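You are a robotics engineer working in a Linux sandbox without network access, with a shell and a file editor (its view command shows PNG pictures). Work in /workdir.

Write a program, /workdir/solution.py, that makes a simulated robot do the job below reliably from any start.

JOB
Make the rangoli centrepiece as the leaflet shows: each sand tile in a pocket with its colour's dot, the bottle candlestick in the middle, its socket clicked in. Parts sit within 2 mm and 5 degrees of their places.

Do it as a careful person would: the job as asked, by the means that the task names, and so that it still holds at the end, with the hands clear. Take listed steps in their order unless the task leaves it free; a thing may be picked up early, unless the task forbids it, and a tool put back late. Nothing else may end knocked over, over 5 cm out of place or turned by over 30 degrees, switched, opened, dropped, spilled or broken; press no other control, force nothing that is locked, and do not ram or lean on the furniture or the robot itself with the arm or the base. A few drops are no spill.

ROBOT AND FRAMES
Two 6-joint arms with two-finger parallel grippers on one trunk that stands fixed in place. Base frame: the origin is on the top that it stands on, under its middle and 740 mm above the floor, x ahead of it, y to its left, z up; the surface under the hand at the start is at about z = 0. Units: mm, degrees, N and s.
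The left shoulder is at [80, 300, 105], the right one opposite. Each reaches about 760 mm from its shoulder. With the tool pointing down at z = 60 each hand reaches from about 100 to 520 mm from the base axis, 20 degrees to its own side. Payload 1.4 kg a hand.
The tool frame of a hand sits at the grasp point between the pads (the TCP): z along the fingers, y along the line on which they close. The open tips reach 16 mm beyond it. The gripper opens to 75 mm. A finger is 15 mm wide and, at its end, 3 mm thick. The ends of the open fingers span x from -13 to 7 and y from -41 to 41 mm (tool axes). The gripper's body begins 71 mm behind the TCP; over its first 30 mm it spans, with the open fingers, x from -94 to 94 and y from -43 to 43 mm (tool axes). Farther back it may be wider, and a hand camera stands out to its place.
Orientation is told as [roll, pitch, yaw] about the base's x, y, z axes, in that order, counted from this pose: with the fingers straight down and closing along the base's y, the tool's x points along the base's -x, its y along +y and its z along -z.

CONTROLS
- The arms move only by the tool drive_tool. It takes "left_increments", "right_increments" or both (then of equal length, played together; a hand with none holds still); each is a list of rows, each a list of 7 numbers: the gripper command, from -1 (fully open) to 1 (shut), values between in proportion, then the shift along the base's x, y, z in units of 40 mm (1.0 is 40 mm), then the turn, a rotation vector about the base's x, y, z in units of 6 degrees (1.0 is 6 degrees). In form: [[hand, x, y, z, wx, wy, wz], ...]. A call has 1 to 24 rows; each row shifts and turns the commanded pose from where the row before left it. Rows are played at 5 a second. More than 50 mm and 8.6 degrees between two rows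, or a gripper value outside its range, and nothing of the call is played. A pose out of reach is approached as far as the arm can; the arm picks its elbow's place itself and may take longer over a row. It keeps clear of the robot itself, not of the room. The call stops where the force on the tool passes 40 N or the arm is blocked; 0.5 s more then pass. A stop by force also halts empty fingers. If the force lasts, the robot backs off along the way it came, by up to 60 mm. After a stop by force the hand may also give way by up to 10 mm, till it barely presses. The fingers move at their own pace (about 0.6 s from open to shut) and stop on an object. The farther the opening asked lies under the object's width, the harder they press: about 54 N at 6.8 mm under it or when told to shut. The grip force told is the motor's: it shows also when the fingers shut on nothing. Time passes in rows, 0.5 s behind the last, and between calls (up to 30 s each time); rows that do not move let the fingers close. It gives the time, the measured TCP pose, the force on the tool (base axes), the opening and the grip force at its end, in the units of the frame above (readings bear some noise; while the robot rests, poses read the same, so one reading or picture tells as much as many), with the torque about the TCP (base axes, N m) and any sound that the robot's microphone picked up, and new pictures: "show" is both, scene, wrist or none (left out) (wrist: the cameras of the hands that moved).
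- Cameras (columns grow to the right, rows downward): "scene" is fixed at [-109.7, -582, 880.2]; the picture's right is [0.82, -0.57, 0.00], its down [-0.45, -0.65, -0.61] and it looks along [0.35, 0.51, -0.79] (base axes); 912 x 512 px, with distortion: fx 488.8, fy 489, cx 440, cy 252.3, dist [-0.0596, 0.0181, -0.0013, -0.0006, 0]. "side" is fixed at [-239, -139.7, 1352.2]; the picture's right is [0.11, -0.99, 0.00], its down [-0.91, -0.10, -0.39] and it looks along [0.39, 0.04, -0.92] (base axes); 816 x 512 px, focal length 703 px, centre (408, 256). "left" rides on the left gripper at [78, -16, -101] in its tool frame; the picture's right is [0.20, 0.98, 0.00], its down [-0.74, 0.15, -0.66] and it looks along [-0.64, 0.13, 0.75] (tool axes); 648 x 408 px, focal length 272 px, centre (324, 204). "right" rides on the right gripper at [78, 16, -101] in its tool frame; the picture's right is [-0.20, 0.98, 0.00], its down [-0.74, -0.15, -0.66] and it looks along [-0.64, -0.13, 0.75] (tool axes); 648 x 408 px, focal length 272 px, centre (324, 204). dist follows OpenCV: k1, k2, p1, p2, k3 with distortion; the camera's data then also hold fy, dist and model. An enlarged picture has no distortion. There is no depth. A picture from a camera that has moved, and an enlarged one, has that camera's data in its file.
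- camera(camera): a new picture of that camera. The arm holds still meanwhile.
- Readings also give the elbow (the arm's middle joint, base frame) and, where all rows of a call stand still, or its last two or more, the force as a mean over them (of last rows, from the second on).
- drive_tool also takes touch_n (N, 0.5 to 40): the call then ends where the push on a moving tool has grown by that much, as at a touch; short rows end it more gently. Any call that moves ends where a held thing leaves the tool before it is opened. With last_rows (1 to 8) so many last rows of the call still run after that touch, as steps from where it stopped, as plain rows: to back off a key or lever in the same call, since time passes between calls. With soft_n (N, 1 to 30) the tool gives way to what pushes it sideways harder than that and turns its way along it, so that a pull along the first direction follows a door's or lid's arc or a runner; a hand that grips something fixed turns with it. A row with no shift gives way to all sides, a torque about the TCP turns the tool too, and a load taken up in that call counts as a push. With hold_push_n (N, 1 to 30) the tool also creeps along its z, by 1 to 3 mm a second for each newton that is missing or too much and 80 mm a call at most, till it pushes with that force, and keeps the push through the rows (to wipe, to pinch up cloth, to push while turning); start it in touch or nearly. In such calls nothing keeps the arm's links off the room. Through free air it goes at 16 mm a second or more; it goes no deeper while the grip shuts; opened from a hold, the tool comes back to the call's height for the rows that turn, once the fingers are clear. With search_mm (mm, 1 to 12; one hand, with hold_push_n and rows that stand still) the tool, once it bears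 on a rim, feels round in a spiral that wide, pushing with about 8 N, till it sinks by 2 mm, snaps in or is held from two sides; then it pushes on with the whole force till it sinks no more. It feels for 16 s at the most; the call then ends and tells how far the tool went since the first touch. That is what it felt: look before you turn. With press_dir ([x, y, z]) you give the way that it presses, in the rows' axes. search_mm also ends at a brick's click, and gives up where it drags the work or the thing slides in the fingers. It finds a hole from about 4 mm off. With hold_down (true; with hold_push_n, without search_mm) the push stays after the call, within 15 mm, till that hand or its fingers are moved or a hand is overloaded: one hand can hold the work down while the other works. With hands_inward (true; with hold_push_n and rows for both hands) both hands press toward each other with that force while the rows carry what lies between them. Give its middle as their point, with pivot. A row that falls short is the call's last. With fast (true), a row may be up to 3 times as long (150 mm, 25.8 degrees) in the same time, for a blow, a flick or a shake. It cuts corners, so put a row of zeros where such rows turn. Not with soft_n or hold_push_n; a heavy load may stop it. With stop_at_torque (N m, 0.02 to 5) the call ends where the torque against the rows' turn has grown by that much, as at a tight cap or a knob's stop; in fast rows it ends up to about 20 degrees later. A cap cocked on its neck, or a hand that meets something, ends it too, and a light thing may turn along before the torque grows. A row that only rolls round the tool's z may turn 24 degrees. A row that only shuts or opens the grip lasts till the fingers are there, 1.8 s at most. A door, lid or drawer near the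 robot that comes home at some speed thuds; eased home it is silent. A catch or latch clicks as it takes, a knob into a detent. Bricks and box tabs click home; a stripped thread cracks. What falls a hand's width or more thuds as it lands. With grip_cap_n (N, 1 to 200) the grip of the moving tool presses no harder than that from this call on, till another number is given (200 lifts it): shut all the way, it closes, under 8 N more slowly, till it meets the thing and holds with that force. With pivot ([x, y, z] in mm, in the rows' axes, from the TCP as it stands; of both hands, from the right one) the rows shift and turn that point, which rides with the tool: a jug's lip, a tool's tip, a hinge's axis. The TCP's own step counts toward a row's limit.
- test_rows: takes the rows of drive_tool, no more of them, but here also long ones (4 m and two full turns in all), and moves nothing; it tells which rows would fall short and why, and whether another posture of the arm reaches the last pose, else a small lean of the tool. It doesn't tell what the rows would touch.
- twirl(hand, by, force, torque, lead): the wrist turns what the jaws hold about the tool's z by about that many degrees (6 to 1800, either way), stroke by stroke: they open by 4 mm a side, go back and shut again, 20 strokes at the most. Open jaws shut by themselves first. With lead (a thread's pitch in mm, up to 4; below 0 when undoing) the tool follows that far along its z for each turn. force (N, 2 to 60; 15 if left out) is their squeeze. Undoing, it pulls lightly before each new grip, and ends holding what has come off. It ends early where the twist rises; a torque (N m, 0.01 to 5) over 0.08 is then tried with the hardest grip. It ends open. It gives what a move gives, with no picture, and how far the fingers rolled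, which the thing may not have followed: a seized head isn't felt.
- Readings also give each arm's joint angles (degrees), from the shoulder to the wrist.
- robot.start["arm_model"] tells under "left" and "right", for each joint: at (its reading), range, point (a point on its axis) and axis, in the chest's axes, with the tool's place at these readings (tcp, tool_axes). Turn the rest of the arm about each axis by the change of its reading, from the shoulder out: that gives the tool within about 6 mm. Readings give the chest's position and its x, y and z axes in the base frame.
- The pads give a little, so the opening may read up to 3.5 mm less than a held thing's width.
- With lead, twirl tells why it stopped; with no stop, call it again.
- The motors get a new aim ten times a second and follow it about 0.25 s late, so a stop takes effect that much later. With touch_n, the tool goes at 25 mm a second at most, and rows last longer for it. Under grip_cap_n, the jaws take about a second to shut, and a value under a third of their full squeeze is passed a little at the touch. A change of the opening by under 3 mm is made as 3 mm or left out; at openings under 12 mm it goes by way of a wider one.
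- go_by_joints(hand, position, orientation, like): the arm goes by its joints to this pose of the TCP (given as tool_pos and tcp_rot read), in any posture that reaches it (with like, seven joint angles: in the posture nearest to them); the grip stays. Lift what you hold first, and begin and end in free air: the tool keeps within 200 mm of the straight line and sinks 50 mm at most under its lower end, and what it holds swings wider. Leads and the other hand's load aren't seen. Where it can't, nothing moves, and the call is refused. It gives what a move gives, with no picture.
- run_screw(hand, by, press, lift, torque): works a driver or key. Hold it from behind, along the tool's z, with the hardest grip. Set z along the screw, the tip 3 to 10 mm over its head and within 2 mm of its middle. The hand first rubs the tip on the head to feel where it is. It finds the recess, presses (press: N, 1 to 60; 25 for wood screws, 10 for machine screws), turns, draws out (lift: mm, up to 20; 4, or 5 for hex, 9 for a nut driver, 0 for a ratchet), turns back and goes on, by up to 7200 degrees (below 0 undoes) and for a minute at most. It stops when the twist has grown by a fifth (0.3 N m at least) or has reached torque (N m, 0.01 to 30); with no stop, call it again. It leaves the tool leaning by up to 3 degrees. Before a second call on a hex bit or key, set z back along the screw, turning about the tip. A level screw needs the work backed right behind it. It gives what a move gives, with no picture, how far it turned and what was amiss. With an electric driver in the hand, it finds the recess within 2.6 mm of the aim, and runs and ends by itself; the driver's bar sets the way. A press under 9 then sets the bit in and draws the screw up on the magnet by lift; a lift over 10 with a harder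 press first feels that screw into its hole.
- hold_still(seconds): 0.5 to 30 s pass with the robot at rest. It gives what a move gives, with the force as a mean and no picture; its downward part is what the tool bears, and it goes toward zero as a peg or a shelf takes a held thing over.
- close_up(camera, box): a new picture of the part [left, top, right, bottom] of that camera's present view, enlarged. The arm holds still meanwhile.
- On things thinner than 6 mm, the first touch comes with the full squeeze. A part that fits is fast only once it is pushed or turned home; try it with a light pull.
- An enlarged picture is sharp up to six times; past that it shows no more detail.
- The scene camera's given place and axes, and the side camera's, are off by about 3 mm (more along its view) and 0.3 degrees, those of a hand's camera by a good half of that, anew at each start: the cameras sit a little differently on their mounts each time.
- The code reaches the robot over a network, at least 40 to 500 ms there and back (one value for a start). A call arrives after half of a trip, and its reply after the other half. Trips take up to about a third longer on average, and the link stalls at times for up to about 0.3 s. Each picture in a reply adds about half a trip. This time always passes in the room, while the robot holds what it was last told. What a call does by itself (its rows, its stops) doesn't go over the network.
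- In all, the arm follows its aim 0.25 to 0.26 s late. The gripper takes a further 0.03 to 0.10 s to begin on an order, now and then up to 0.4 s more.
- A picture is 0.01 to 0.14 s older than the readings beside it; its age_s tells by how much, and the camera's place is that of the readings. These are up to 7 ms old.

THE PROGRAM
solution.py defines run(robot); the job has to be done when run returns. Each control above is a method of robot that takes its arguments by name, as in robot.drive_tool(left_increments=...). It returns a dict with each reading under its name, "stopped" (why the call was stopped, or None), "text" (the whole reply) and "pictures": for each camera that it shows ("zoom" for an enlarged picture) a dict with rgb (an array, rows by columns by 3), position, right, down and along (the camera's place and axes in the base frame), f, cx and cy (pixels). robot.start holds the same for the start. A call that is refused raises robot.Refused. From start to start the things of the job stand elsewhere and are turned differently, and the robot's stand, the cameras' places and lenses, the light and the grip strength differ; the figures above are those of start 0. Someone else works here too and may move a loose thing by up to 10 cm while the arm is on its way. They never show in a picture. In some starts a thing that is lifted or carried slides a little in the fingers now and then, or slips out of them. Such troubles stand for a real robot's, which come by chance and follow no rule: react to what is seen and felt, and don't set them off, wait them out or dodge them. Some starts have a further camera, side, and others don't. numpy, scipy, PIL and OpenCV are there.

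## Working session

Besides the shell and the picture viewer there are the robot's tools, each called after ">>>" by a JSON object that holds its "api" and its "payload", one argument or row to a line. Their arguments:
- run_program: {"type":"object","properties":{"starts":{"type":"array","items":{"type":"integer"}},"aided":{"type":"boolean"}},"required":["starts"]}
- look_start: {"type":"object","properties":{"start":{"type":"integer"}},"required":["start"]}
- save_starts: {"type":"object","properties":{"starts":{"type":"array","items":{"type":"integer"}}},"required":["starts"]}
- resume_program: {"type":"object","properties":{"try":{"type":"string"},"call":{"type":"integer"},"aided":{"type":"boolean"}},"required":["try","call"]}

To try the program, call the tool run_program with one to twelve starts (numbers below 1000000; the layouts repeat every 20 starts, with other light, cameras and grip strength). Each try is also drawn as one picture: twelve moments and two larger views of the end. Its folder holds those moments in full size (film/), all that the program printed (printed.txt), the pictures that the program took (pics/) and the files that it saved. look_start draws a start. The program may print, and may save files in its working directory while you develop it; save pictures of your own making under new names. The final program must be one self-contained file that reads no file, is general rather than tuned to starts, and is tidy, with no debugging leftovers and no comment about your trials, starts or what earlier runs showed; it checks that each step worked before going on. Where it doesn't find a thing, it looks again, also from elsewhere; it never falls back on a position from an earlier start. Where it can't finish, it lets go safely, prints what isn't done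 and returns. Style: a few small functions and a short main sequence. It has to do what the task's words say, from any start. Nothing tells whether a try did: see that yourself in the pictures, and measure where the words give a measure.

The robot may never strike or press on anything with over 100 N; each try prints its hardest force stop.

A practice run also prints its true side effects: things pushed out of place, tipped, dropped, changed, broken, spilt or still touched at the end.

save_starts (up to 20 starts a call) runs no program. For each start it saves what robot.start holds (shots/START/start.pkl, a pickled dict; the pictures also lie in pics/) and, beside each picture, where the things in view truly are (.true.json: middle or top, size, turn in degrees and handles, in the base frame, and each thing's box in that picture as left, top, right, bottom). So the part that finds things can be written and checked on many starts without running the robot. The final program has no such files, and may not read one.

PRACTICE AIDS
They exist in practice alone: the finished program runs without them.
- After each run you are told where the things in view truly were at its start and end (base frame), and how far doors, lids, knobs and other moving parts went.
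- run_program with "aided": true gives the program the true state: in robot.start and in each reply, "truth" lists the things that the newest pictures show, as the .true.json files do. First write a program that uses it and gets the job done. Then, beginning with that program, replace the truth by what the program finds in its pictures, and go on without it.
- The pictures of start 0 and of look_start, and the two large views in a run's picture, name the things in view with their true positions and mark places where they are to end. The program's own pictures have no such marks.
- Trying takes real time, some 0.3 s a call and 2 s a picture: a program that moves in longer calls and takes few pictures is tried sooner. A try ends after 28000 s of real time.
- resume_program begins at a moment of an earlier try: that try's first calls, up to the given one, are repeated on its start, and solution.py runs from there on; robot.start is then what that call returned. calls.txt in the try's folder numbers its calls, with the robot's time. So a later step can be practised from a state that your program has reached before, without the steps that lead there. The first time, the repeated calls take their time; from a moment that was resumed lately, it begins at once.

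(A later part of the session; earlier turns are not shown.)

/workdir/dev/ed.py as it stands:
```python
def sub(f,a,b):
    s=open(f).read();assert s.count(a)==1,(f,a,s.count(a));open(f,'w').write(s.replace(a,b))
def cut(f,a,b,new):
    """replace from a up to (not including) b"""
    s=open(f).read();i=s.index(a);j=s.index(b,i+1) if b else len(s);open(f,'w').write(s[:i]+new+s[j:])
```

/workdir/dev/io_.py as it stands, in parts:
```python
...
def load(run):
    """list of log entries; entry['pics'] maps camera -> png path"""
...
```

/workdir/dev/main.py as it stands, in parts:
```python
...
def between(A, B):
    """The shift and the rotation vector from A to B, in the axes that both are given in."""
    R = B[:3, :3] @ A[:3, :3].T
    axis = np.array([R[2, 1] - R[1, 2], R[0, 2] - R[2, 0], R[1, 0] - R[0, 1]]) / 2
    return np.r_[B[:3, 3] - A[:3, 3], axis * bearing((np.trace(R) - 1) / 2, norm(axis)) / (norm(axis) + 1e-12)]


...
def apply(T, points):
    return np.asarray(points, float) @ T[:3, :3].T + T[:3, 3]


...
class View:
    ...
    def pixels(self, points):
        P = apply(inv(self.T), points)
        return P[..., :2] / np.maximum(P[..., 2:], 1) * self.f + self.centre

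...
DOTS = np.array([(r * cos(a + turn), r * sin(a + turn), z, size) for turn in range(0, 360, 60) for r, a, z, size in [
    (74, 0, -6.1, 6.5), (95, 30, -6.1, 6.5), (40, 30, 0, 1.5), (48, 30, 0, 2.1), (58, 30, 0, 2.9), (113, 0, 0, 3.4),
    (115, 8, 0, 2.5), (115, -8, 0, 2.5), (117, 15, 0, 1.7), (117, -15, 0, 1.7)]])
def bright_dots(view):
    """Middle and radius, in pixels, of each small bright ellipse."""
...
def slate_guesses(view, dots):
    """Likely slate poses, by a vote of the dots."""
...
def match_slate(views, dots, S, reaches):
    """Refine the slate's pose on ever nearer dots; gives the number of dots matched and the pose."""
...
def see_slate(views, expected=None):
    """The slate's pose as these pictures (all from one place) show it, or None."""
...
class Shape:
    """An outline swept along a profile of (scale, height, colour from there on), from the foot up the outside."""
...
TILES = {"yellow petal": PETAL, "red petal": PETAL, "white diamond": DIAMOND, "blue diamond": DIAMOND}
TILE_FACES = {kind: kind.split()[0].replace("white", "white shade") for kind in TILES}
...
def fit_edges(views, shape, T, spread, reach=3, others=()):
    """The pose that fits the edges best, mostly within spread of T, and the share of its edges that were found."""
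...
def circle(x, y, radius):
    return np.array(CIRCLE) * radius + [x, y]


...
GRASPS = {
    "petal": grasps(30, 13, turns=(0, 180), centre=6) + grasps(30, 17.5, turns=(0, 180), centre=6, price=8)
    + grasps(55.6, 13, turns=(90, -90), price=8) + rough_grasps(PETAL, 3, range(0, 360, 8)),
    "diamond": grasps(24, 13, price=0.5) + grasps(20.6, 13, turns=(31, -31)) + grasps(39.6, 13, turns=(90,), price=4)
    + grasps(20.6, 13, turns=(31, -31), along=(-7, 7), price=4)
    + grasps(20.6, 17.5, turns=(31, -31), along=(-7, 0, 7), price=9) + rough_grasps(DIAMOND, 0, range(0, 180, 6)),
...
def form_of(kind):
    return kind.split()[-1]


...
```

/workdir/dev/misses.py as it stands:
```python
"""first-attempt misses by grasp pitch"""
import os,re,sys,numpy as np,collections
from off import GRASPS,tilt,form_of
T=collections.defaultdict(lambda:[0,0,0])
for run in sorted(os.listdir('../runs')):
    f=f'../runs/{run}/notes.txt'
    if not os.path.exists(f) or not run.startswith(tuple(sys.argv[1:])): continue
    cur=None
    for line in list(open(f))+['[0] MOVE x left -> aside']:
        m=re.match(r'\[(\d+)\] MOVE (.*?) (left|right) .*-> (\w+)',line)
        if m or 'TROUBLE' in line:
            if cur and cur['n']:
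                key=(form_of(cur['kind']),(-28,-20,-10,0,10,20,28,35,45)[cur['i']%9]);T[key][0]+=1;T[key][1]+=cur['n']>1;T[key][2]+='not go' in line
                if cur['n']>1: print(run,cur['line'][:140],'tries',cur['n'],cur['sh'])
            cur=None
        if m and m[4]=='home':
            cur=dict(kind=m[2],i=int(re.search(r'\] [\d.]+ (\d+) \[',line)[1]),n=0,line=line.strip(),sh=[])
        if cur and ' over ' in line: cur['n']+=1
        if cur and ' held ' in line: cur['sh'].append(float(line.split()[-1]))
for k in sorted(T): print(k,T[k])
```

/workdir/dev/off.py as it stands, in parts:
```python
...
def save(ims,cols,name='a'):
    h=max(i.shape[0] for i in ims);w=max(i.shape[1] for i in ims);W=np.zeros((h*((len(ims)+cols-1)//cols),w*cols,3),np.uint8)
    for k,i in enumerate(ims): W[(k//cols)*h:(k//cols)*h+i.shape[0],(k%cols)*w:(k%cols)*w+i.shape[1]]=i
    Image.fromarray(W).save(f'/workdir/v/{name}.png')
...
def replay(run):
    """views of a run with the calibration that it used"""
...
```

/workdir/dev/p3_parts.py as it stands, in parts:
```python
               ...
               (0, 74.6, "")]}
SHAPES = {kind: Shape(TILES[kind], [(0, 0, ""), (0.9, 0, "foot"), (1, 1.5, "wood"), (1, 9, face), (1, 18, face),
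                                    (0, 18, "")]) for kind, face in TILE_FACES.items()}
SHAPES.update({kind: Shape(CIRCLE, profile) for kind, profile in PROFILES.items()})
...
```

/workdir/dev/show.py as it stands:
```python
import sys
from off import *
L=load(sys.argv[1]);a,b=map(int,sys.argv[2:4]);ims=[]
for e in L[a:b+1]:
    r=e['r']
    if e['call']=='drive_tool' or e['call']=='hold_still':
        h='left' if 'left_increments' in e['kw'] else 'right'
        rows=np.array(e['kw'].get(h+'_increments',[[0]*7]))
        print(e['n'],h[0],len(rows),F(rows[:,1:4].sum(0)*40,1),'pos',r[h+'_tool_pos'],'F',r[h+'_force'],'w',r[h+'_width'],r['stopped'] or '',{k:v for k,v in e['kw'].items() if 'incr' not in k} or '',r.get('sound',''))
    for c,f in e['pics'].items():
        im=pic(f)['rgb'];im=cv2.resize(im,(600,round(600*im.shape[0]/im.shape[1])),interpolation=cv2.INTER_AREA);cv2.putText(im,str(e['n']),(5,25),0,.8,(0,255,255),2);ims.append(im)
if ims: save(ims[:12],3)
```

View /workdir/v/a.png

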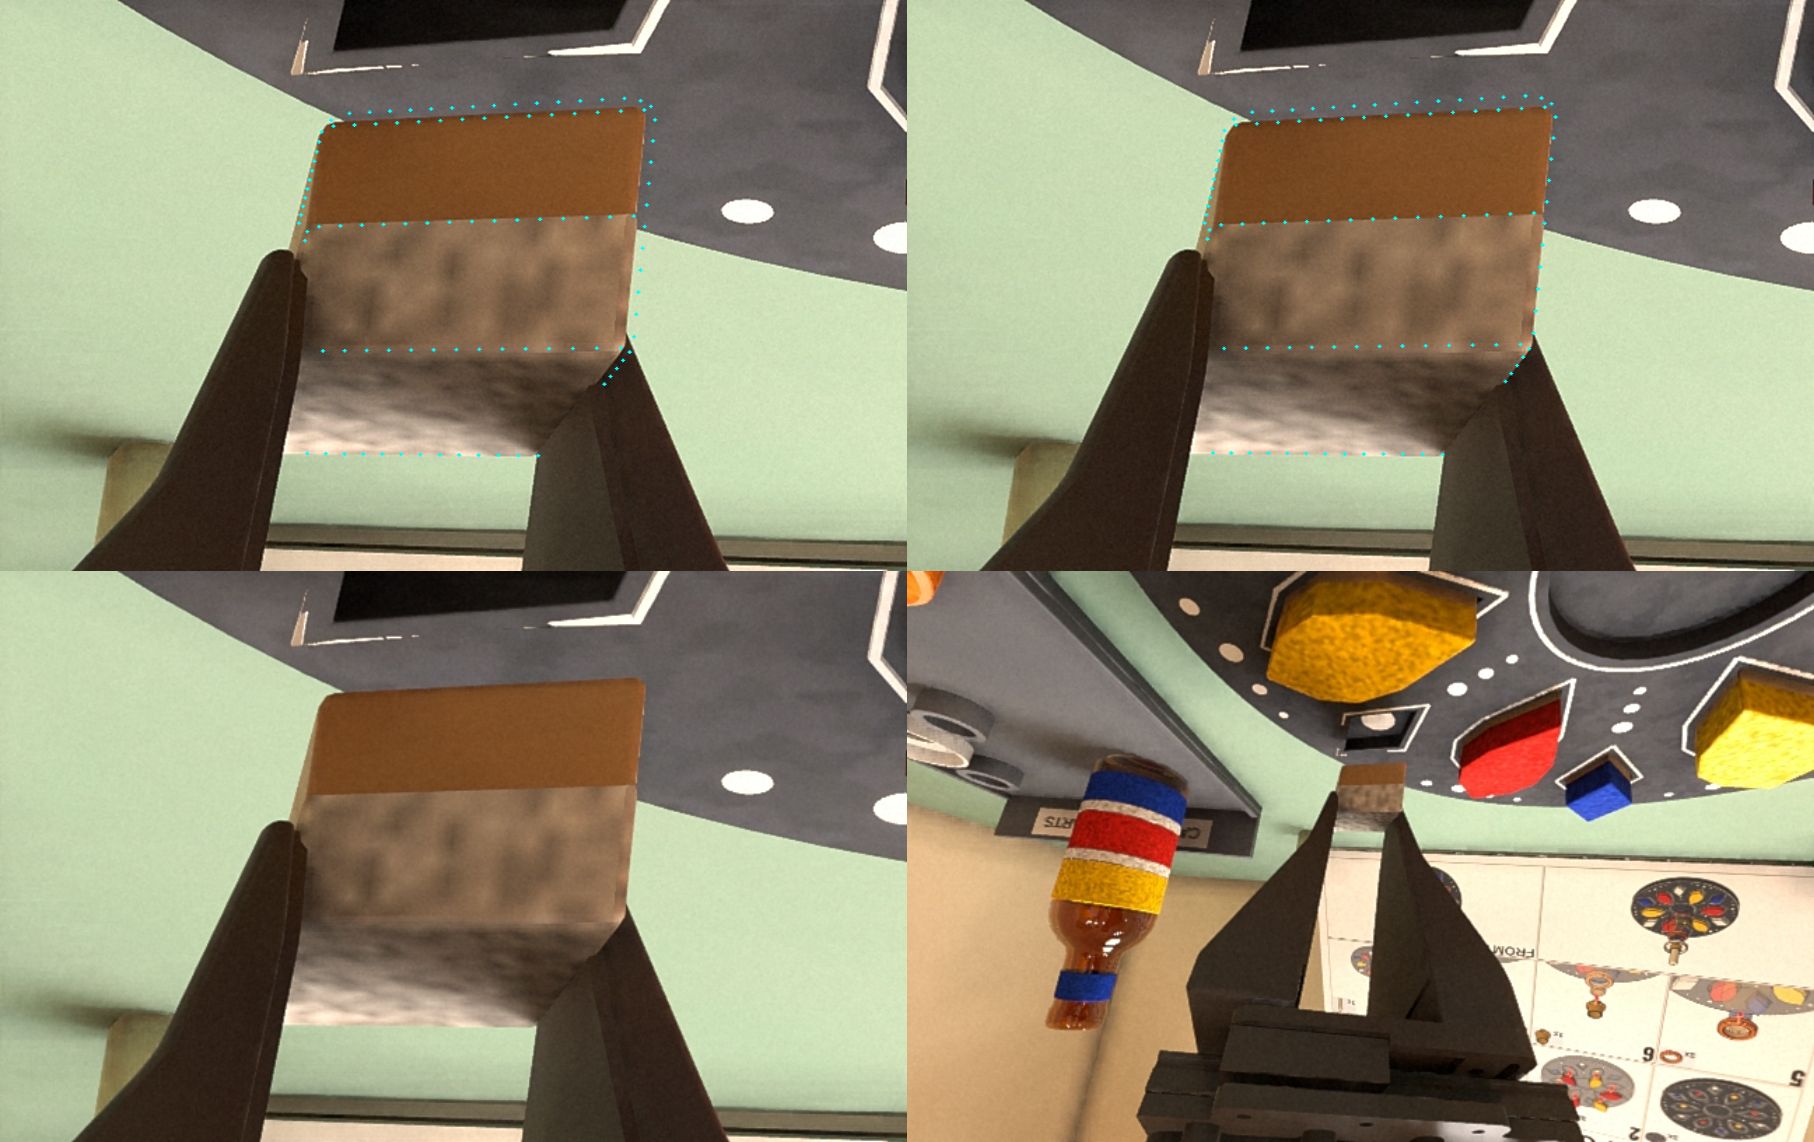

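```bash
cd /workdir/dev; cat > t65.py <<'E'
from off import *
import pickle,collections,main
H=pickle.load(open('heldviews.pkl','rb'))
def mk(kind,v):
    face=TILE_FACES[kind];s=0.81 if 'diamond' in kind else 0.86
    foot={'old':[(0.9,0,'foot'),(1,1.5,'wood')],'real':[(s,0,'foot'),(1,1.2,'wood')],'sil':[(s,0,'wood'),(1,1.2,'wood')],'one':[(0.84,0,'foot'),(1,1.0,'wood')]}[v]
    return Shape(TILES[kind],[(0,0,'')]+foot+[(1,9,face),(1,18,face),(0,18,'')])
VS=['old','real','sil','one'];SH={(k,v):mk(k,v) for k in TILES for v in VS}
R=collections.defaultdict(list)
for h in H:
    kind=h['kind'];v=h['view'];way=GRASPS[form_of(kind)][h['i']];pitch=(-28,-20,-10,0,10,20,28,35,45)[h['i']%9]
    if len(R[form_of(kind),pitch])>=20: continue
    T0=inv(way.T);eye=apply(inv(T0),v.T[:3,3]);u=eye-[0,0,9];u/=norm(u);row=[]
    for var in VS:
        T=T0
        for it in range(3): T,s=fit_edges([v],SH[kind,var],T,[2.5,1,2.5,1.2,2,2],4)
        row+=[apply(inv(T0),T[:3,3])@u,s]
    R[form_of(kind),pitch].append(row)
for k in sorted(R): print(k,len(R[k]),np.mean(R[k],0),np.std(R[k],0)[::2])
E
time python t65.py
```

```text
('diamond', -20) 1 [-1.88  0.94 -2.05  0.94 -2.05  0.94 -2.09  0.94] [0. 0. 0. 0.]
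('diamond', 0) 20 [ 0.45  0.89  0.11  0.89  0.11  0.89 -0.09  0.89] [0.56 0.57 0.57 0.6 ]
('diamond', 10) 8 [1.26 0.8  0.71 0.79 0.71 0.79 0.29 0.79] [1.11 1.12 1.12 1.13]
('diamond', 20) 20 [ 0.33  0.83 -0.15  0.8  -0.15  0.8  -0.78  0.81] [0.94 0.94 0.94 0.92]
('diamond', 28) 15 [-0.85  0.76 -0.44  0.78 -0.44  0.78 -1.2   0.78] [0.91 0.79 0.79 0.81]
('diamond', 35) 7 [-0.35  0.67 -0.97  0.79 -1.07  0.77 -2.    0.79] [2.17 0.75 0.81 0.87]
('diamond', 45) 2 [1.26 0.61 1.28 0.75 0.13 0.75 0.1  0.75] [2.   0.88 1.22 0.92]
('petal', -10) 2 [-0.14  0.94 -0.26  0.94 -0.26  0.94 -0.34  0.94] [0.15 0.12 0.12 0.1 ]
('petal', 0) 20 [0.48 0.92 0.22 0.92 0.22 0.92 0.05 0.93] [0.52 0.55 0.55 0.57]
('petal', 10) 12 [ 0.5   0.91  0.18  0.91  0.18  0.91 -0.04  0.91] [0.53 0.54 0.54 0.54]
('petal', 20) 20 [ 0.19  0.87 -0.26  0.87 -0.26  0.87 -0.57  0.87] [0.55 0.56 0.56 0.56]
('petal', 28) 18 [ 0.43  0.84 -0.1   0.84 -0.1   0.84 -0.47  0.84] [0.58 0.57 0.57 0.57]
('petal', 35) 6 [ 0.84  0.82  0.08  0.81  0.08  0.81 -0.37  0.81] [0.7 0.7 0.7 0.7]
real	3m16.660s
user	3m15.207s
sys	0m0.231s
```

```bash
cd /workdir/dev; python - <<'E'
from ed import sub
sub('p3_parts.py','''(0.9, 0, "foot"), (1, 1.5, "wood"), (1, 9, face), (1, 18, face),
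''','''(0.83, 0, "foot"), (1, 1.2, "wood"), (1, 9, face), (1, 18, face),
''')
E
python -c "import off"
```

```text
(no output)
```

>>> {"api": "run_program", "payload": {
  "starts": [2010,30,2002,2050,2000,2001]
}}

```text
start 2010: the program ran to its end; ended at 1082 s after 608 calls; force stops 0; side effects: none; picture: runs/032_start2010/film.png
truly, at the start (base frame, mm): rangoli slate middle [266.0, -120.0, 10.0], turned 4.0 degrees; red petal tile middle [263.0, 264.0, 15.0], turned -45.0 degrees; yellow petal tile middle [321.0, 169.0, 15.0], turned 19.0 degrees; red petal tile middle [454.0, -6.0, 9.0], turned 34.0 degrees; yellow petal tile middle [257.0, 103.0, 15.0], turned 176.0 degrees; red petal tile middle [349.0, 277.0, 15.0], turned 9.0 degrees; yellow petal tile middle [418.0, 97.0, 15.0], turned 135.0 degrees; blue diamond tile middle [317.0, 93.0, 15.0], turned 102.0 degrees; white diamond tile middle [478.0, 212.0, 15.0], turned 132.0 degrees; blue diamond tile middle [441.0, 161.0, 15.0], turned 6.0 degrees; white diamond tile middle [190.0, 248.0, 9.0], turned 93.0 degrees; blue diamond tile middle [349.0, 219.0, 15.0], turned 6.0 degrees; white diamond tile middle [441.0, 277.0, 15.0], turned -4.0 degrees; striped stubby bottle middle [369.0, -364.0, 81.0], turned -99.0 degrees; orange neck ring middle [222.0, -322.0, 12.0], turned -93.0 degrees; drip dish middle [306.0, -472.0, 12.0], turned 90.0 degrees
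truly, at the end (base frame, mm): rangoli slate middle [266.0, -120.0, 10.0], turned 4.0 degrees; red petal tile middle [330.0, -151.0, 23.0], turned -26.0 degrees; yellow petal tile middle [272.0, -190.0, 23.0], turned -86.0 degrees; red petal tile middle [262.0, -50.0, 23.0], turned 94.0 degrees; yellow petal tile middle [204.0, -89.0, 23.0], turned 154.0 degrees; red petal tile middle [209.0, -158.0, 23.0], turned -146.0 degrees; yellow petal tile middle [325.0, -80.0, 23.0], turned 34.0 degrees; blue diamond tile middle [224.0, -205.0, 23.0], turned 64.0 degrees; white diamond tile middle [172.0, -126.0, 23.0], turned 4.0 degrees; blue diamond tile middle [362.0, -113.0, 23.0], turned 4.0 degrees; white diamond tile middle [308.0, -34.0, 23.0], turned 64.0 degrees; blue diamond tile middle [214.0, -41.0, 23.0], turned -56.0 degrees; white diamond tile middle [320.0, -199.0, 23.0], turned -56.0 degrees; striped stubby bottle middle [267.0, -119.0, 89.0], turned -47.0 degrees; orange neck ring middle [266.0, -120.0, 128.0], turned -145.0 degrees; drip dish middle [268.0, -120.0, 174.0], turned 171.0 degrees
Trouble: the white diamond is not where it was
Trouble: something has been moved

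start 30: the program ran to its end; ended at 990 s after 586 calls; force stops 0; side effects: none; picture: runs/032_start30/film.png
truly, at the start (base frame, mm): rangoli slate middle [266.0, -120.0, 10.0], turned 4.0 degrees; red petal tile middle [263.0, 264.0, 15.0], turned -45.0 degrees; yellow petal tile middle [321.0, 169.0, 15.0], turned 19.0 degrees; red petal tile middle [454.0, -6.0, 9.0], turned 34.0 degrees; yellow petal tile middle [257.0, 103.0, 15.0], turned 176.0 degrees; red petal tile middle [349.0, 277.0, 15.0], turned 9.0 degrees; yellow petal tile middle [418.0, 97.0, 15.0], turned 135.0 degrees; blue diamond tile middle [317.0, 93.0, 15.0], turned 102.0 degrees; white diamond tile middle [478.0, 212.0, 15.0], turned 132.0 degrees; blue diamond tile middle [441.0, 161.0, 15.0], turned 6.0 degrees; white diamond tile middle [190.0, 248.0, 9.0], turned 93.0 degrees; blue diamond tile middle [349.0, 219.0, 15.0], turned 6.0 degrees; white diamond tile middle [441.0, 277.0, 15.0], turned -4.0 degrees; striped stubby bottle middle [369.0, -364.0, 81.0], turned -99.0 degrees; orange neck ring middle [222.0, -322.0, 12.0], turned -93.0 degrees; drip dish middle [306.0, -472.0, 12.0], turned 90.0 degrees
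truly, at the end (base frame, mm): rangoli slate middle [266.0, -120.0, 10.0], turned 4.0 degrees; red petal tile middle [209.0, -159.0, 23.0], turned -146.0 degrees; yellow petal tile middle [272.0, -190.0, 23.0], turned -86.0 degrees; red petal tile middle [262.0, -49.0, 23.0], turned 94.0 degrees; yellow petal tile middle [204.0, -89.0, 23.0], turned 154.0 degrees; red petal tile middle [330.0, -150.0, 23.0], turned -26.0 degrees; yellow petal tile middle [325.0, -80.0, 23.0], turned 34.0 degrees; blue diamond tile middle [225.0, -205.0, 23.0], turned 65.0 degrees; white diamond tile middle [308.0, -35.0, 23.0], turned 64.0 degrees; blue diamond tile middle [362.0, -113.0, 23.0], turned 4.0 degrees; white diamond tile middle [319.0, -199.0, 23.0], turned -56.0 degrees; blue diamond tile middle [214.0, -40.0, 23.0], turned -56.0 degrees; white diamond tile middle [172.0, -126.0, 23.0], turned 4.0 degrees; striped stubby bottle middle [267.0, -119.0, 89.0], turned -48.0 degrees; orange neck ring middle [267.0, -119.0, 128.0], turned -146.0 degrees; drip dish middle [267.0, -119.0, 174.0], turned 157.0 degrees
Trouble: something has been moved
Trouble: the slate has been moved
Trouble: something has been moved

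start 2002: the program ran to its end; ended at 1079 s after 633 calls; force stops 0; side effects: none; picture: runs/032_start2002/film.png
truly, at the start (base frame, mm): rangoli slate middle [369.0, -57.0, 10.0], turned 85.0 degrees; red petal tile middle [264.0, 263.0, 15.0], turned -8.0 degrees; yellow petal tile middle [356.0, 204.0, 15.0], turned 172.0 degrees; red petal tile middle [448.0, 261.0, 15.0], turned 9.0 degrees; yellow petal tile middle [264.0, 147.0, 15.0], turned 176.0 degrees; red petal tile middle [357.0, 320.0, 15.0], turned 9.0 degrees; yellow petal tile middle [448.0, 145.0, 15.0], turned -8.0 degrees; blue diamond tile middle [194.0, 65.0, 9.0], turned 86.0 degrees; white diamond tile middle [265.0, 321.0, 15.0], turned 6.0 degrees; blue diamond tile middle [448.0, 203.0, 15.0], turned 6.0 degrees; white diamond tile middle [201.0, 177.0, 9.0], turned 119.0 degrees; blue diamond tile middle [356.0, 262.0, 15.0], turned 6.0 degrees; white diamond tile middle [449.0, 319.0, 15.0], turned -4.0 degrees; striped stubby bottle middle [425.0, -288.0, 81.0], turned -90.0 degrees; orange neck ring middle [324.0, -277.0, 12.0], turned -21.0 degrees; drip dish middle [304.0, -401.0, 12.0], turned -90.0 degrees
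truly, at the end (base frame, mm): rangoli slate middle [369.0, -57.0, 10.0], turned 85.0 degrees; red petal tile middle [409.0, 1.0, 23.0], turned 55.0 degrees; yellow petal tile middle [339.0, 7.0, 23.0], turned 115.0 degrees; red petal tile middle [299.0, -51.0, 23.0], turned 175.0 degrees; yellow petal tile middle [329.0, -114.0, 23.0], turned -125.0 degrees; red petal tile middle [398.0, -121.0, 23.0], turned -65.0 degrees; yellow petal tile middle [439.0, -63.0, 23.0], turned -5.0 degrees; blue diamond tile middle [283.0, -97.0, 23.0], turned 25.0 degrees; white diamond tile middle [291.0, -2.0, 23.0], turned -35.0 degrees; blue diamond tile middle [447.0, -111.0, 23.0], turned -36.0 degrees; white diamond tile middle [360.0, -151.0, 23.0], turned 85.0 degrees; blue diamond tile middle [378.0, 38.0, 23.0], turned 85.0 degrees; white diamond tile middle [455.0, -17.0, 23.0], turned 25.0 degrees; striped stubby bottle middle [369.0, -57.0, 89.0], turned -51.0 degrees; orange neck ring middle [369.0, -57.0, 128.0], turned -27.0 degrees; drip dish middle [370.0, -57.0, 174.0], turned 26.0 degrees

start 2050: the program ran to its end; ended at 1014 s after 602 calls; force stops 0; side effects: none; picture: runs/032_start2050/film.png
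truly, at the start (base frame, mm): rangoli slate middle [266.0, -120.0, 10.0], turned 4.0 degrees; red petal tile middle [263.0, 264.0, 15.0], turned -45.0 degrees; yellow petal tile middle [321.0, 169.0, 15.0], turned 19.0 degrees; red petal tile middle [454.0, -6.0, 9.0], turned 34.0 degrees; yellow petal tile middle [257.0, 103.0, 15.0], turned 176.0 degrees; red petal tile middle [349.0, 277.0, 15.0], turned 9.0 degrees; yellow petal tile middle [418.0, 97.0, 15.0], turned 135.0 degrees; blue diamond tile middle [317.0, 93.0, 15.0], turned 102.0 degrees; white diamond tile middle [478.0, 212.0, 15.0], turned 132.0 degrees; blue diamond tile middle [441.0, 161.0, 15.0], turned 6.0 degrees; white diamond tile middle [190.0, 248.0, 9.0], turned 93.0 degrees; blue diamond tile middle [349.0, 219.0, 15.0], turned 6.0 degrees; white diamond tile middle [441.0, 277.0, 15.0], turned -4.0 degrees; striped stubby bottle middle [369.0, -364.0, 81.0], turned -99.0 degrees; orange neck ring middle [222.0, -322.0, 12.0], turned -93.0 degrees; drip dish middle [306.0, -472.0, 12.0], turned 90.0 degrees
truly, at the end (base frame, mm): rangoli slate middle [266.0, -120.0, 10.0], turned 4.0 degrees; red petal tile middle [208.0, -158.0, 23.0], turned -146.0 degrees; yellow petal tile middle [271.0, -190.0, 23.0], turned -86.0 degrees; red petal tile middle [262.0, -49.0, 23.0], turned 94.0 degrees; yellow petal tile middle [325.0, -80.0, 23.0], turned 34.0 degrees; red petal tile middle [330.0, -150.0, 23.0], turned -26.0 degrees; yellow petal tile middle [204.0, -89.0, 23.0], turned 154.0 degrees; blue diamond tile middle [225.0, -204.0, 23.0], turned 64.0 degrees; white diamond tile middle [319.0, -198.0, 23.0], turned 124.0 degrees; blue diamond tile middle [362.0, -113.0, 23.0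], turned 5.0 degrees; white diamond tile middle [172.0, -126.0, 23.0], turned 5.0 degrees; blue diamond tile middle [213.0, -41.0, 23.0], turned -55.0 degrees; white diamond tile middle [308.0, -34.0, 23.0], turned 63.0 degrees; striped stubby bottle middle [267.0, -120.0, 89.0], turned -48.0 degrees; orange neck ring middle [267.0, -120.0, 128.0], turned -132.0 degrees; drip dish middle [267.0, -120.0, 174.0], turned 156.0 degrees

start 2000: the program ran to its end; ended at 1087 s after 562 calls; force stops 0; side effects: none; picture: runs/032_start2000/film.png
truly, at the start (base frame, mm): rangoli slate middle [241.0, -96.0, 10.0], turned 93.0 degrees; red petal tile middle [257.0, 219.0, 15.0], turned -8.0 degrees; yellow petal tile middle [336.0, 154.0, 15.0], turned 28.0 degrees; red petal tile middle [441.0, 219.0, 15.0], turned 9.0 degrees; yellow petal tile middle [288.0, 96.0, 15.0], turned -10.0 degrees; red petal tile middle [320.0, 281.0, 15.0], turned -29.0 degrees; yellow petal tile middle [441.0, 103.0, 15.0], turned -8.0 degrees; blue diamond tile middle [362.0, 92.0, 15.0], turned 179.0 degrees; white diamond tile middle [189.0, 199.0, 9.0], turned 113.0 degrees; blue diamond tile middle [441.0, 161.0, 15.0], turned 6.0 degrees; white diamond tile middle [257.0, 161.0, 15.0], turned 3.0 degrees; blue diamond tile middle [179.0, 269.0, 9.0], turned -105.0 degrees; white diamond tile middle [419.0, 271.0, 15.0], turned -8.0 degrees; striped stubby bottle middle [344.0, -362.0, 81.0], turned -106.0 degrees; orange neck ring middle [471.0, -424.0, 6.0], turned -1.0 degrees; drip dish middle [224.0, -480.0, 12.0], turned 138.0 degrees
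truly, at the end (base frame, mm): rangoli slate middle [241.0, -96.0, 10.0], turned 93.0 degrees; red petal tile middle [273.0, -34.0, 23.0], turned 63.0 degrees; yellow petal tile middle [311.0, -93.0, 23.0], turned 3.0 degrees; red petal tile middle [280.0, -155.0, 23.0], turned -57.0 degrees; yellow petal tile middle [210.0, -159.0, 23.0], turned -117.0 degrees; red petal tile middle [172.0, -101.0, 23.0], turned -177.0 degrees; yellow petal tile middle [202.0, -38.0, 23.0], turned 123.0 degrees; blue diamond tile middle [162.0, -148.0, 23.0], turned -146.0 degrees; white diamond tile middle [246.0, -191.0, 23.0], turned 93.0 degrees; blue diamond tile middle [236.0, -2.0, 23.0], turned -87.0 degrees; white diamond tile middle [157.0, -54.0, 23.0], turned -27.0 degrees; blue diamond tile middle [326.0, -139.0, 23.0], turned 153.0 degrees; white diamond tile middle [321.0, -45.0, 23.0], turned -147.0 degrees; striped stubby bottle middle [241.0, -97.0, 89.0], turned -43.0 degrees; orange neck ring middle [242.0, -97.0, 128.0], turned 63.0 degrees; drip dish middle [242.0, -98.0, 174.0], turned -159.0 degrees
Trouble: the white diamond needs another grasp

start 2001: the program ran to its end; ended at 1032 s after 610 calls; force stops 0; side effects: none; picture: runs/032_start2001/film.png
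truly, at the start (base frame, mm): rangoli slate middle [244.0, -106.0, 10.0], turned 88.0 degrees; red petal tile middle [180.0, 122.0, 9.0], turned -98.0 degrees; yellow petal tile middle [349.0, 161.0, 15.0], turned 172.0 degrees; red petal tile middle [441.0, 219.0, 15.0], turned 9.0 degrees; yellow petal tile middle [266.0, 115.0, 15.0], turned 127.0 degrees; red petal tile middle [349.0, 277.0, 15.0], turned 9.0 degrees; yellow petal tile middle [412.0, 92.0, 15.0], turned -124.0 degrees; blue diamond tile middle [339.0, 78.0, 15.0], turned -173.0 degrees; white diamond tile middle [257.0, 277.0, 15.0], turned 6.0 degrees; blue diamond tile middle [470.0, 7.0, 9.0], turned 100.0 degrees; white diamond tile middle [194.0, 193.0, 9.0], turned 60.0 degrees; blue diamond tile middle [349.0, 219.0, 15.0], turned 6.0 degrees; white diamond tile middle [441.0, 277.0, 15.0], turned -4.0 degrees; striped stubby bottle middle [497.0, -390.0, 75.0], turned -123.0 degrees; orange neck ring middle [266.0, -357.0, 12.0], turned 23.0 degrees; drip dish middle [230.0, -464.0, 12.0], turned -165.0 degrees
truly, at the end (base frame, mm): rangoli slate middle [244.0, -106.0, 10.0], turned 88.0 degrees; red petal tile middle [277.0, -168.0, 23.0], turned -63.0 degrees; yellow petal tile middle [314.0, -109.0, 23.0], turned -2.0 degrees; red petal tile middle [281.0, -47.0, 23.0], turned 58.0 degrees; red petal tile middle [174.0, -103.0, 23.0], turned 178.0 degrees; yellow petal tile middle [207.0, -165.0, 23.0], turned -122.0 degrees; blue diamond tile middle [325.0, -157.0, 23.0], turned 149.0 degrees; white diamond tile middle [163.0, -55.0, 23.0], turned -32.0 degrees; blue diamond tile middle [160.0, -150.0, 23.0], turned 28.0 degrees; white diamond tile middle [240.0, -201.0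, 23.0], turned -92.0 degrees; blue diamond tile middle [248.0, -10.0, 23.0], turned -92.0 degrees; white diamond tile middle [328.0, -61.0, 23.0], turned 27.0 degrees; striped stubby bottle middle [245.0, -106.0, 89.0], turned -66.0 degrees; orange neck ring middle [245.0, -107.0, 128.0], turned 93.0 degrees; drip dish middle [245.0, -106.0, 174.0], turned -123.0 degrees; short candle middle [245.0, -106.0, 206.0], turned -17.0 degrees
Trouble: something has been moved
```

```bash
cd /workdir/dev; cat ends.py; python misses.py 032 | head -8; grep -h -B6 -A3 "SLATE MOVED" ../runs/032_start30/notes.txt | cut -c1-200; for r in ../runs/032*; do echo $r; grep -h -B3 "something has been" $r/notes.txt | cut -c1-170; done; ls ../runs/032_start30 | head -50
```

```text
"""last hand-camera pictures of each run: candle after release (wide), and a final look"""
from off import *
import sys,re
ims=[]
for run in sorted(os.listdir('../runs')):
    if not run.startswith(tuple(sys.argv[1:])): continue
    L=load(run);P=[(e['n'],c,f) for e in L for c,f in e['pics'].items()]
    z=[p for p in P if p[1]=='zoom'];w=[p for p in P if p[1] in('left','right')]
    for n,c,f in (w[-1],z[-2]):
        im=cv2.resize(pic(f)['rgb'],(480,302),interpolation=cv2.INTER_AREA);cv2.putText(im,f'{run} {n}',(5,20),0,.6,(0,255,255),2);ims.append(im)
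    print(run,'snaps',sum('snap' in e['r'].get('heard','') for e in L),'other sounds',[e['r']['heard'] for e in L if e['r'].get('heard') and 'snap' not in e['r']['heard']][:4])
save(ims,4)
032_start2001 [258] MOVE white diamond left [265, 271, 6] -> home [164, -60, 14] 4.3 21 [-11, 0, 127, 55, -1, 18] [-72, 35, 78, 69, -1, -7] tries 2 [0.94, 0.91]
032_start2001 [394] MOVE white diamond left [200, 188, 0] -> home [238, -207, 14] 9.0 25 [-59, -20, 146, 55, -36, -86] [-64, 51, 53, 59, 29, 55] tries 3 [0.72, 0.62, 0.68]
032_start2002 [170] MOVE red petal left [357, 327, 6] -> home [404, -114, 14] 5.8 6 [4, -5, 133, 24, -2, -9] [-49, 47, 58, 47, 8, 9] tries 2 [0.81, 0.8]
032_start2002 [205] MOVE yellow petal left [451, 153, 6] -> home [443, -56, 14] 6.0 6 [-22, 20, 104, 29, -5, -16] [-46, 47, 58, 53, -17, -42] tries 2 [0.78, 0.77]
032_start2002 [304] MOVE white diamond left [267, 326, 6] -> home [295, 3, 14] 4.2 21 [2, -1, 127, 54, 1, 21] [-53, 35, 77, 67, 1, 8] tries 2 [0.94, 0.93]
032_start2002 [366] MOVE white diamond left [452, 326, 6] -> home [459, -10, 14] 5.7 23 [5, 22, 100, 43, 13, 33] [-39, 48, 56, 59, -10, -36] tries 2 [0.75, 0.77]
032_start2010 [141] MOVE red petal left [457, 10, 0] -> home [267, -42, 14] 4.9 12 [-43, 52, 51, 74, 0, 105] [-63, 38, 71, 67, 1, 24] tries 2 [0.97, 0.99]
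032_start2050 [344] MOVE white diamond left [473, 228, 6] -> home [329, -189, 14] 9.8 16 [-12, 13, 116, 13, 3, 6] [-68, 50, 54, 45, -23, -36] tries 3 [0.75, 0.76, 0.72]
[173] MOVE red petal left [256, 272, 6] -> home [338, -140, 14] 6.1 5 [-9, -21, 142, 40, 11, 35] [-61, 56, 39, 65, -11, -32]
[176]  at [0.0, -0.14, -0.08, -0.05, -0.07, -0.84] 0.98
[179]  grasp [-0.18, -0.01, -0.22, 0.2, 0.02, -0.04]
[180]  width 28.4
[184]  held [0.22, 0.36, -0.4, -0.32, -0.81, -0.21] 0.8
[185]  slate [-6.94, 12.72, -6.48, -0.07, -0.13, 0.08]
[185] SLATE MOVED [-6.94, 12.72, -6.48, -0.07, -0.13, 0.08]
[185] TROUBLE the slate has been moved 
[188]  held [-0.04, 0.03, 0.02, -0.12, -0.03, 0.01] 0.87
[191]  over [-0.97, -0.42, 5.7, -0.06, 0.12, -0.15]
[192]  down [-1.63, 0.32, -0.98, -0.06, 0.12, -0.15] [4.2, -4.2, 5.3]
[192]  down [-1.63, 0.32, -0.98, -0.06, 0.12, -0.15] [4.2, -4.2, 5.3]
[197]  at [-1.44, 0.21, -0.2, -0.09, -0.15, -0.13] 0.97
[197] MOVE red petal right [431, -48, 0] -> home [210, -141, 14] 4.8 12 [37, 39, 75, 69, 1, -110] [43, 1, 124, 58, 1, 8]
[202] SLATE MOVED [7.09, -13.59, -1.42, -0.21, 0.03, -0.25]
[202] TROUBLE something has been moved 
[202] MOVE yellow petal left [318, 179, 6] -> home [281, -182, 14] 6.3 6 [-34, -3, 130, 33, -22, -48] [-66, 46, 60, 44, 10, 19]
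[207]  at [-0.88, -0.3, 0.1, 0.05, -0.18, 0.02] 0.96
../runs/032_start2000
../runs/032_start2001
[92] parts [('bottle', [492, -401, 0], 0, 0.93), ('dish', [224, -470, 6], 0, 0.97), ('ring', [260, -365, 6], 0, 0.99), ('yellow petal', [354, 152, 6], 170, 0.99), ('yello
[92] MOVE yellow petal left [270, 108, 6] -> home [212, -50, 14] 3.8 12 [-43, 15, 109, 58, -1, 10] [-65, 35, 78, 69, -1, -2]
[95] gone yellow petal [270, 108, 6]
[95] TROUBLE something has been moved 
../runs/032_start2002
../runs/032_start2010
[398]  seat [0.8, 0.6, -0.08, -0.39, 1.04, -0.25] 0.95 True
[398] MOVE white diamond right [543, -264, 6] -> aside [406, -218, 0] 24.4 33 [1, 33, 85, 38, -6, -14] [19, 18, 108, 51, 28, 73]
[403] gone white diamond [543, -264, 6]
[403] TROUBLE something has been moved 
../runs/032_start2050
../runs/032_start30
[170]  seat [0.55, 0.71, 0.47, -0.4, 0.32, -0.39] 0.98 True
[170] MOVE red petal left [342, 288, 6] -> home [217, -153, 14] 5.9 5 [-6, -2, 128, 32, -5, -12] [-72, 48, 53, 70, 20, 75]
[173] gone blue diamond [345, 230, 6]
[173] TROUBLE something has been moved 
--
[197]  at [-1.44, 0.21, -0.2, -0.09, -0.15, -0.13] 0.97
[197] MOVE red petal right [431, -48, 0] -> home [210, -141, 14] 4.8 12 [37, 39, 75, 69, 1, -110] [43, 1, 124, 58, 1, 8]
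[202] SLATE MOVED [7.09, -13.59, -1.42, -0.21, 0.03, -0.25]
[202] TROUBLE something has been moved 
bench121.pkl
bench146.pkl
bench170.pkl
bench173.pkl
bench185.pkl
bench197.pkl
bench202.pkl
bench225.pkl
bench247.pkl
bench275.pkl
bench309.pkl
bench328.pkl
bench356.pkl
bench378.pkl
bench401.pkl
bench426.pkl
bench452.pkl
bench488.pkl
bench519.pkl
bench548.pkl
bench575.pkl
bench94.pkl
calls.txt
film
film.png
log.jsonl
notes.txt
pics
printed.txt
solution.py
```

```bash
cd /workdir/dev; cat > t66.py <<'E'
from off import *
import pickle
L,V,b=replay('032_start30')
b=pickle.load(open('../runs/032_start30/bench170.pkl','rb'))
v=V[185];dots=[np.vstack([bright_dots(v),[-99,-99,1]])]
print(len(dots[0]))
c,S=match_slate([v],dots,b.slate,(3,2,1,.5,.4));print(c,between(b.slate,S))
for g in slate_guesses(v,dots[0]):
    c2,S2=match_slate([v],dots,g,(5,4,3,2,1,.5));print(c2,between(b.slate,S2))
S2=see_slate([v],b.slate);print(between(b.slate,S2))
im=cv2.resize(v.rgb,None,fx=2.5,fy=2.5,interpolation=cv2.INTER_CUBIC)
for T,col in((b.slate,(0,255,0)),(S2,(255,0,255))):
    for p in (v.pixels(apply(T,DOTS[:,:3]))+.5)*2.5-.5:
        if abs(p).max()<5000: cv2.drawMarker(im,tuple(np.round(p).astype(int)),col,0,10)
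for x,y,r in dots[0]: cv2.circle(im,(int((x+.5)*2.5),int((y+.5)*2.5)),int(r*2.5+3),(0,255,255),1)
save([im],1)
E
python t66.py; python show.py 032_start30 178 190
```

```text
113
0 [0. 0. 0. 0. 0. 0.]
17 [-6.98 12.7  -6.48 -0.07 -0.13  0.07]
17 [-6.98 12.7  -6.48 -0.07 -0.13  0.07]
17 [-6.98 12.7  -6.48 -0.07 -0.13  0.07]
17 [-6.98 12.7  -6.48 -0.07 -0.13  0.07]
[-6.98 12.7  -6.48 -0.07 -0.13  0.07]
178 l 4 [2.4, -4.7, -13.1] pos [266.8, 258.6, 35.7] F [-0.4, -0.4, 0.7] w 43.6   
179 l 3 [0.3, 0.4, -0.5] pos [267.0, 259.2, 34.7] F [-1.2, -0.1, 0.1] w 43.6   
180 l 2 [0.0, 0.0, 0.0] pos [267.0, 259.1, 34.7] F [-0.6, 0.0, 0.2] w 28.4   
181 l 6 [0.0, 0.0, 18.0] pos [267.2, 259.0, 51.8] F [1.1, 0.0, -2.5] w 28.4   
182 l 24 [61.9, -423.2, 21.4] pos [330.4, -165.7, 75.1] F [-4.2, 6.0, -1.6] w 28.4   
183 l 2 [0.0, 0.0, 0.0] pos [330.4, -165.8, 75.2] F [-2.4, 4.6, -2.6] w 28.4   
186 l 2 [0.0, 0.0, 0.0] pos [330.4, -165.8, 75.2] F [-2.2, 3.5, -0.3] w 28.4   
187 l 14 [98.8, 91.1, -24.4] pos [429.9, -73.9, 51.0] F [0.5, -0.3, 0.0] w 28.4   
189 l 4 [-0.8, -0.8, -12.2] pos [428.6, -73.5, 35.6] F [4.9, -3.9, 0.9] w 28.4   
190 l 3 [0.4, -1.3, 3.2] pos [429.4, -75.7, 40.0] F [-2.7, 2.2, -0.7] w 28.4   
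```

View /workdir/v/a.png

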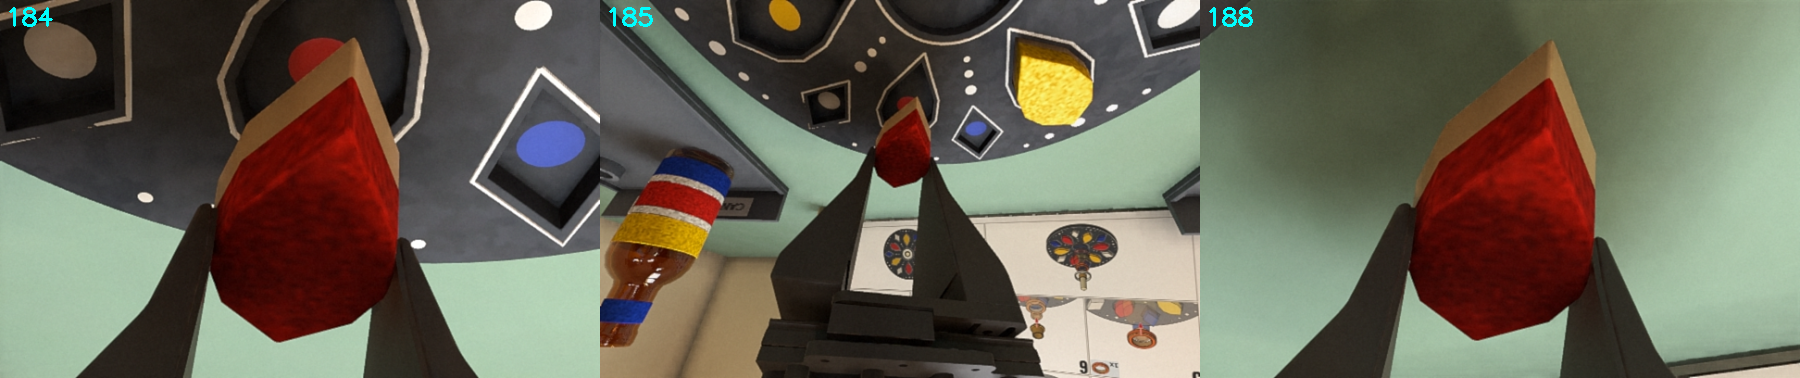

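```bash
cd /workdir/dev; python - <<'E'
import re,glob,numpy as np
R=[]
for f in sorted(glob.glob('../runs/0[23][0-9]_*/notes.txt')):
    if f<'../runs/026': continue
    mv=''
    for l in open(f):
        if 'MOVE ' in l: mv=l.strip()
        m=re.match(r'\[(\d+)\]  slate (\[.*\])',l)
        if m:
            v=np.array(eval(m[2]));R.append((np.linalg.norm(v[:3]),f.split('/')[2],m[1],v[:3].tolist(),mv[-32:],mv[:32]))
R.sort(reverse=True)
for r in R[:25]: print(round(r[0],1),*r[1:])
print(len(R),np.percentile([r[0] for r in R],[50,90,99]))
E
grep -h "cal \|slate \[" ../runs/032_start30/notes.txt ../runs/030_start30/notes.txt | head -12; python - <<'E'
import sys;sys.path.insert(0,'/workdir/dev')
from off import *
import pickle
for r in ('032_start30','030_start30','027_start30'):
    fs=sorted(glob.glob(f'/workdir/runs/{r}/bench*.pkl'));b=pickle.load(open(fs[0],'rb'))
    for a in b.arms: print(r,a.hand,a.errors)
E
```

```text
15.9 032_start30 185 [-6.94, 12.72, -6.48]  35] [-61, 56, 39, 65, -11, -32] [173] MOVE red petal left [256, 
12.7 027_start2010 173 [8.58, 9.42, -0.13] , 2, 2] [29, 7, 117, 48, 17, 52] [158] MOVE red petal right [456,
4.8 027_start2007 379 [0.41, -4.12, -2.51]  5, 5] [15, -13, 111, 57, 1, -2] [367] MOVE bottle right [533, -4
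2.6 026_start1062 391 [1.49, 1.95, -0.96]  32] [-39, 48, 55, 60, -10, -36] [379] MOVE white diamond left [4
2.6 028_start2012 560 [2.4, 0.94, -0.17] -6] [-67, 12, 116, 32, -38, -63] [545] MOVE white diamond left [4
2.5 028_start2012 456 [2.28, 0.98, -0.42] 3, -2] [-67, 38, 78, 30, -2, -9] [440] MOVE blue diamond left [42
2.5 028_start2012 570 [2.35, 0.8, 0.34] -6] [-67, 12, 116, 32, -38, -63] [545] MOVE white diamond left [4
2.4 032_start2050 214 [2.06, 1.25, -0.35] -12] [-61, 56, 40, 64, -11, -32] [202] MOVE red petal left [342, 
2.4 026_start22 210 [1.76, 1.58, -0.56] -17] [-46, 47, 58, 53, -17, -42] [199] MOVE yellow petal left [45
2.4 028_start2012 580 [2.18, 0.94, 0.38] -6] [-67, 12, 116, 32, -38, -63] [545] MOVE white diamond left [4
2.4 027_start2010 129 [2.28, 0.69, -0.32]  0, 17] [-61, 45, 60, 72, 1, 86] [115] MOVE yellow petal left [41
2.4 030_start30 529 [1.14, -2.05, -0.52]  21] [15, -8, 119, 68, -27, 101] [516] MOVE ring right [240, -314
2.3 030_start2010 134 [2.12, 0.92, -0.26]  0, 15] [-61, 45, 59, 72, 1, 86] [120] MOVE yellow petal left [41
2.3 032_start30 389 [1.14, 1.88, -0.63] 3, 6] [-49, 14, 111, 22, 20, 32] [378] MOVE white diamond left [4
2.3 027_start2010 305 [0.64, 2.11, -0.58] , 0, 7] [-69, 33, 80, 64, 1, 20] [294] MOVE blue diamond left [34
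2.3 026_start30 302 [2.11, -0.17, 0.77] , -19] [29, -11, 135, 51, 0, -6] [289] MOVE blue diamond right [3
2.2 032_start2001 406 [-2.14, -0.49, -0.19] , -86] [-64, 51, 53, 59, 29, 55] [394] MOVE white diamond left [2
2.2 030_start30 601 [1.9, -1.06, 0.21] 5, 1, -2] [40, -4, 95, 73, 2, 4] [585] MOVE dish right [328, -462
2.2 028_start2012 402 [2.01, 0.84, -0.15] -9, -18] [-55, 39, 76, 31, 6, 2] [387] MOVE white diamond left [4
2.2 026_start30 513 [2.04, -0.64, 0.33] 3, 3, 5] [40, -5, 104, 65, 2, 4] [499] MOVE bottle right [387, -3
2.1 032_start30 215 [1.13, 1.73, -0.42] , -48] [-66, 46, 60, 44, 10, 19] [202] MOVE yellow petal left [31
2.1 030_start30 302 [1.99, -0.26, 0.62] , -17] [29, -11, 135, 51, 0, -6] [289] MOVE blue diamond right [3
2.1 030_start2050 289 [1.41, 1.55, -0.06] 0, -27] [-58, 42, 65, 69, 0, 29] [278] MOVE white diamond left [4
2.1 026_start1045 278 [1.59, 1.34, -0.2] , 15] [-39, 48, 54, 69, -7, -40] [268] MOVE blue diamond left [34
2.1 032_start2001 419 [-2.0, -0.42, -0.43] , -86] [-64, 51, 53, 59, 29, 55] [394] MOVE white diamond left [2
734 [0.98191123 1.75756769 2.43344732]
[67] cal 17 1.6 [1.5, 1.9, 2.0, 19.3]
[67] slate [273.81, -110.23, 20.0, 0.0, 0.0, 36.26]
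[94] cal 27 2.1 [1.8, 1.8, 2.3, 19.6]
[94] slate [273.84, -111.82, 20.0, 0.0, 0.0, 36.23]
[108]  slate [0.74, 0.95, -0.64, 0.01, 0.09, 0.2]
[133]  slate [0.42, 0.27, -0.79, 0.11, -0.04, 0.03]
[158]  slate [1.69, 0.61, -0.26, 0.13, -0.15, 0.21]
[185]  slate [-6.94, 12.72, -6.48, -0.07, -0.13, 0.08]
[215]  slate [1.13, 1.73, -0.42, 0.11, 0.11, 0.28]
[235]  slate [0.57, 0.94, -0.61, 0.08, 0.01, 0.3]
[262]  slate [1.19, 1.4, 0.19, -0.01, -0.06, 0.32]
[286]  slate [0.61, 1.49, -0.79, 0.14, -0.02, 0.26]
032_start30 left [ 2.2   2.86 -4.41  0.08 -1.02  2.12  0.59 -0.71  3.03  0.36 -1.63  0.33  0.78  0.87  1.46 -0.06 -1.28  0.98 -0.1   0.02  0.    0.01]
032_start30 right [-2.2  -2.86  0.56 -0.19 -0.35  1.88 -0.12 -1.06 -3.28 -0.97  1.08  0.59  0.92  0.86  2.05  0.47 -0.26 -3.71  0.04  0.01  0.    0.09]
030_start30 left [ 2.18  3.14 -4.36  0.17 -0.95  2.1   0.44 -0.77  3.1   0.34 -1.63  0.33  0.78  0.86  1.41  0.   -1.29  1.27 -0.09  0.02 -0.   -0.01]
030_start30 right [-2.18 -3.14  0.06 -0.24 -0.32  1.87 -0.01 -1.53 -3.01 -0.98  1.14  0.49  1.09  0.84  1.99  0.54 -0.24 -3.06  0.04  0.01  0.01  0.12]
027_start30 left [ 2.09  3.1  -4.21  0.05 -0.86  2.07  0.45 -0.76  3.01  0.24 -1.56  0.33  0.97  0.97  1.34 -0.34 -1.49  1.11 -0.16 -0.01 -0.02  0.05]
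027_start30 right [-2.09 -3.1   0.33 -0.4  -0.36  1.84  0.01 -1.45 -3.06 -1.19  1.11  0.44  0.91  0.78  1.51  0.65 -0.66 -2.93 -0.02 -0.02 -0.03  0.16]
```

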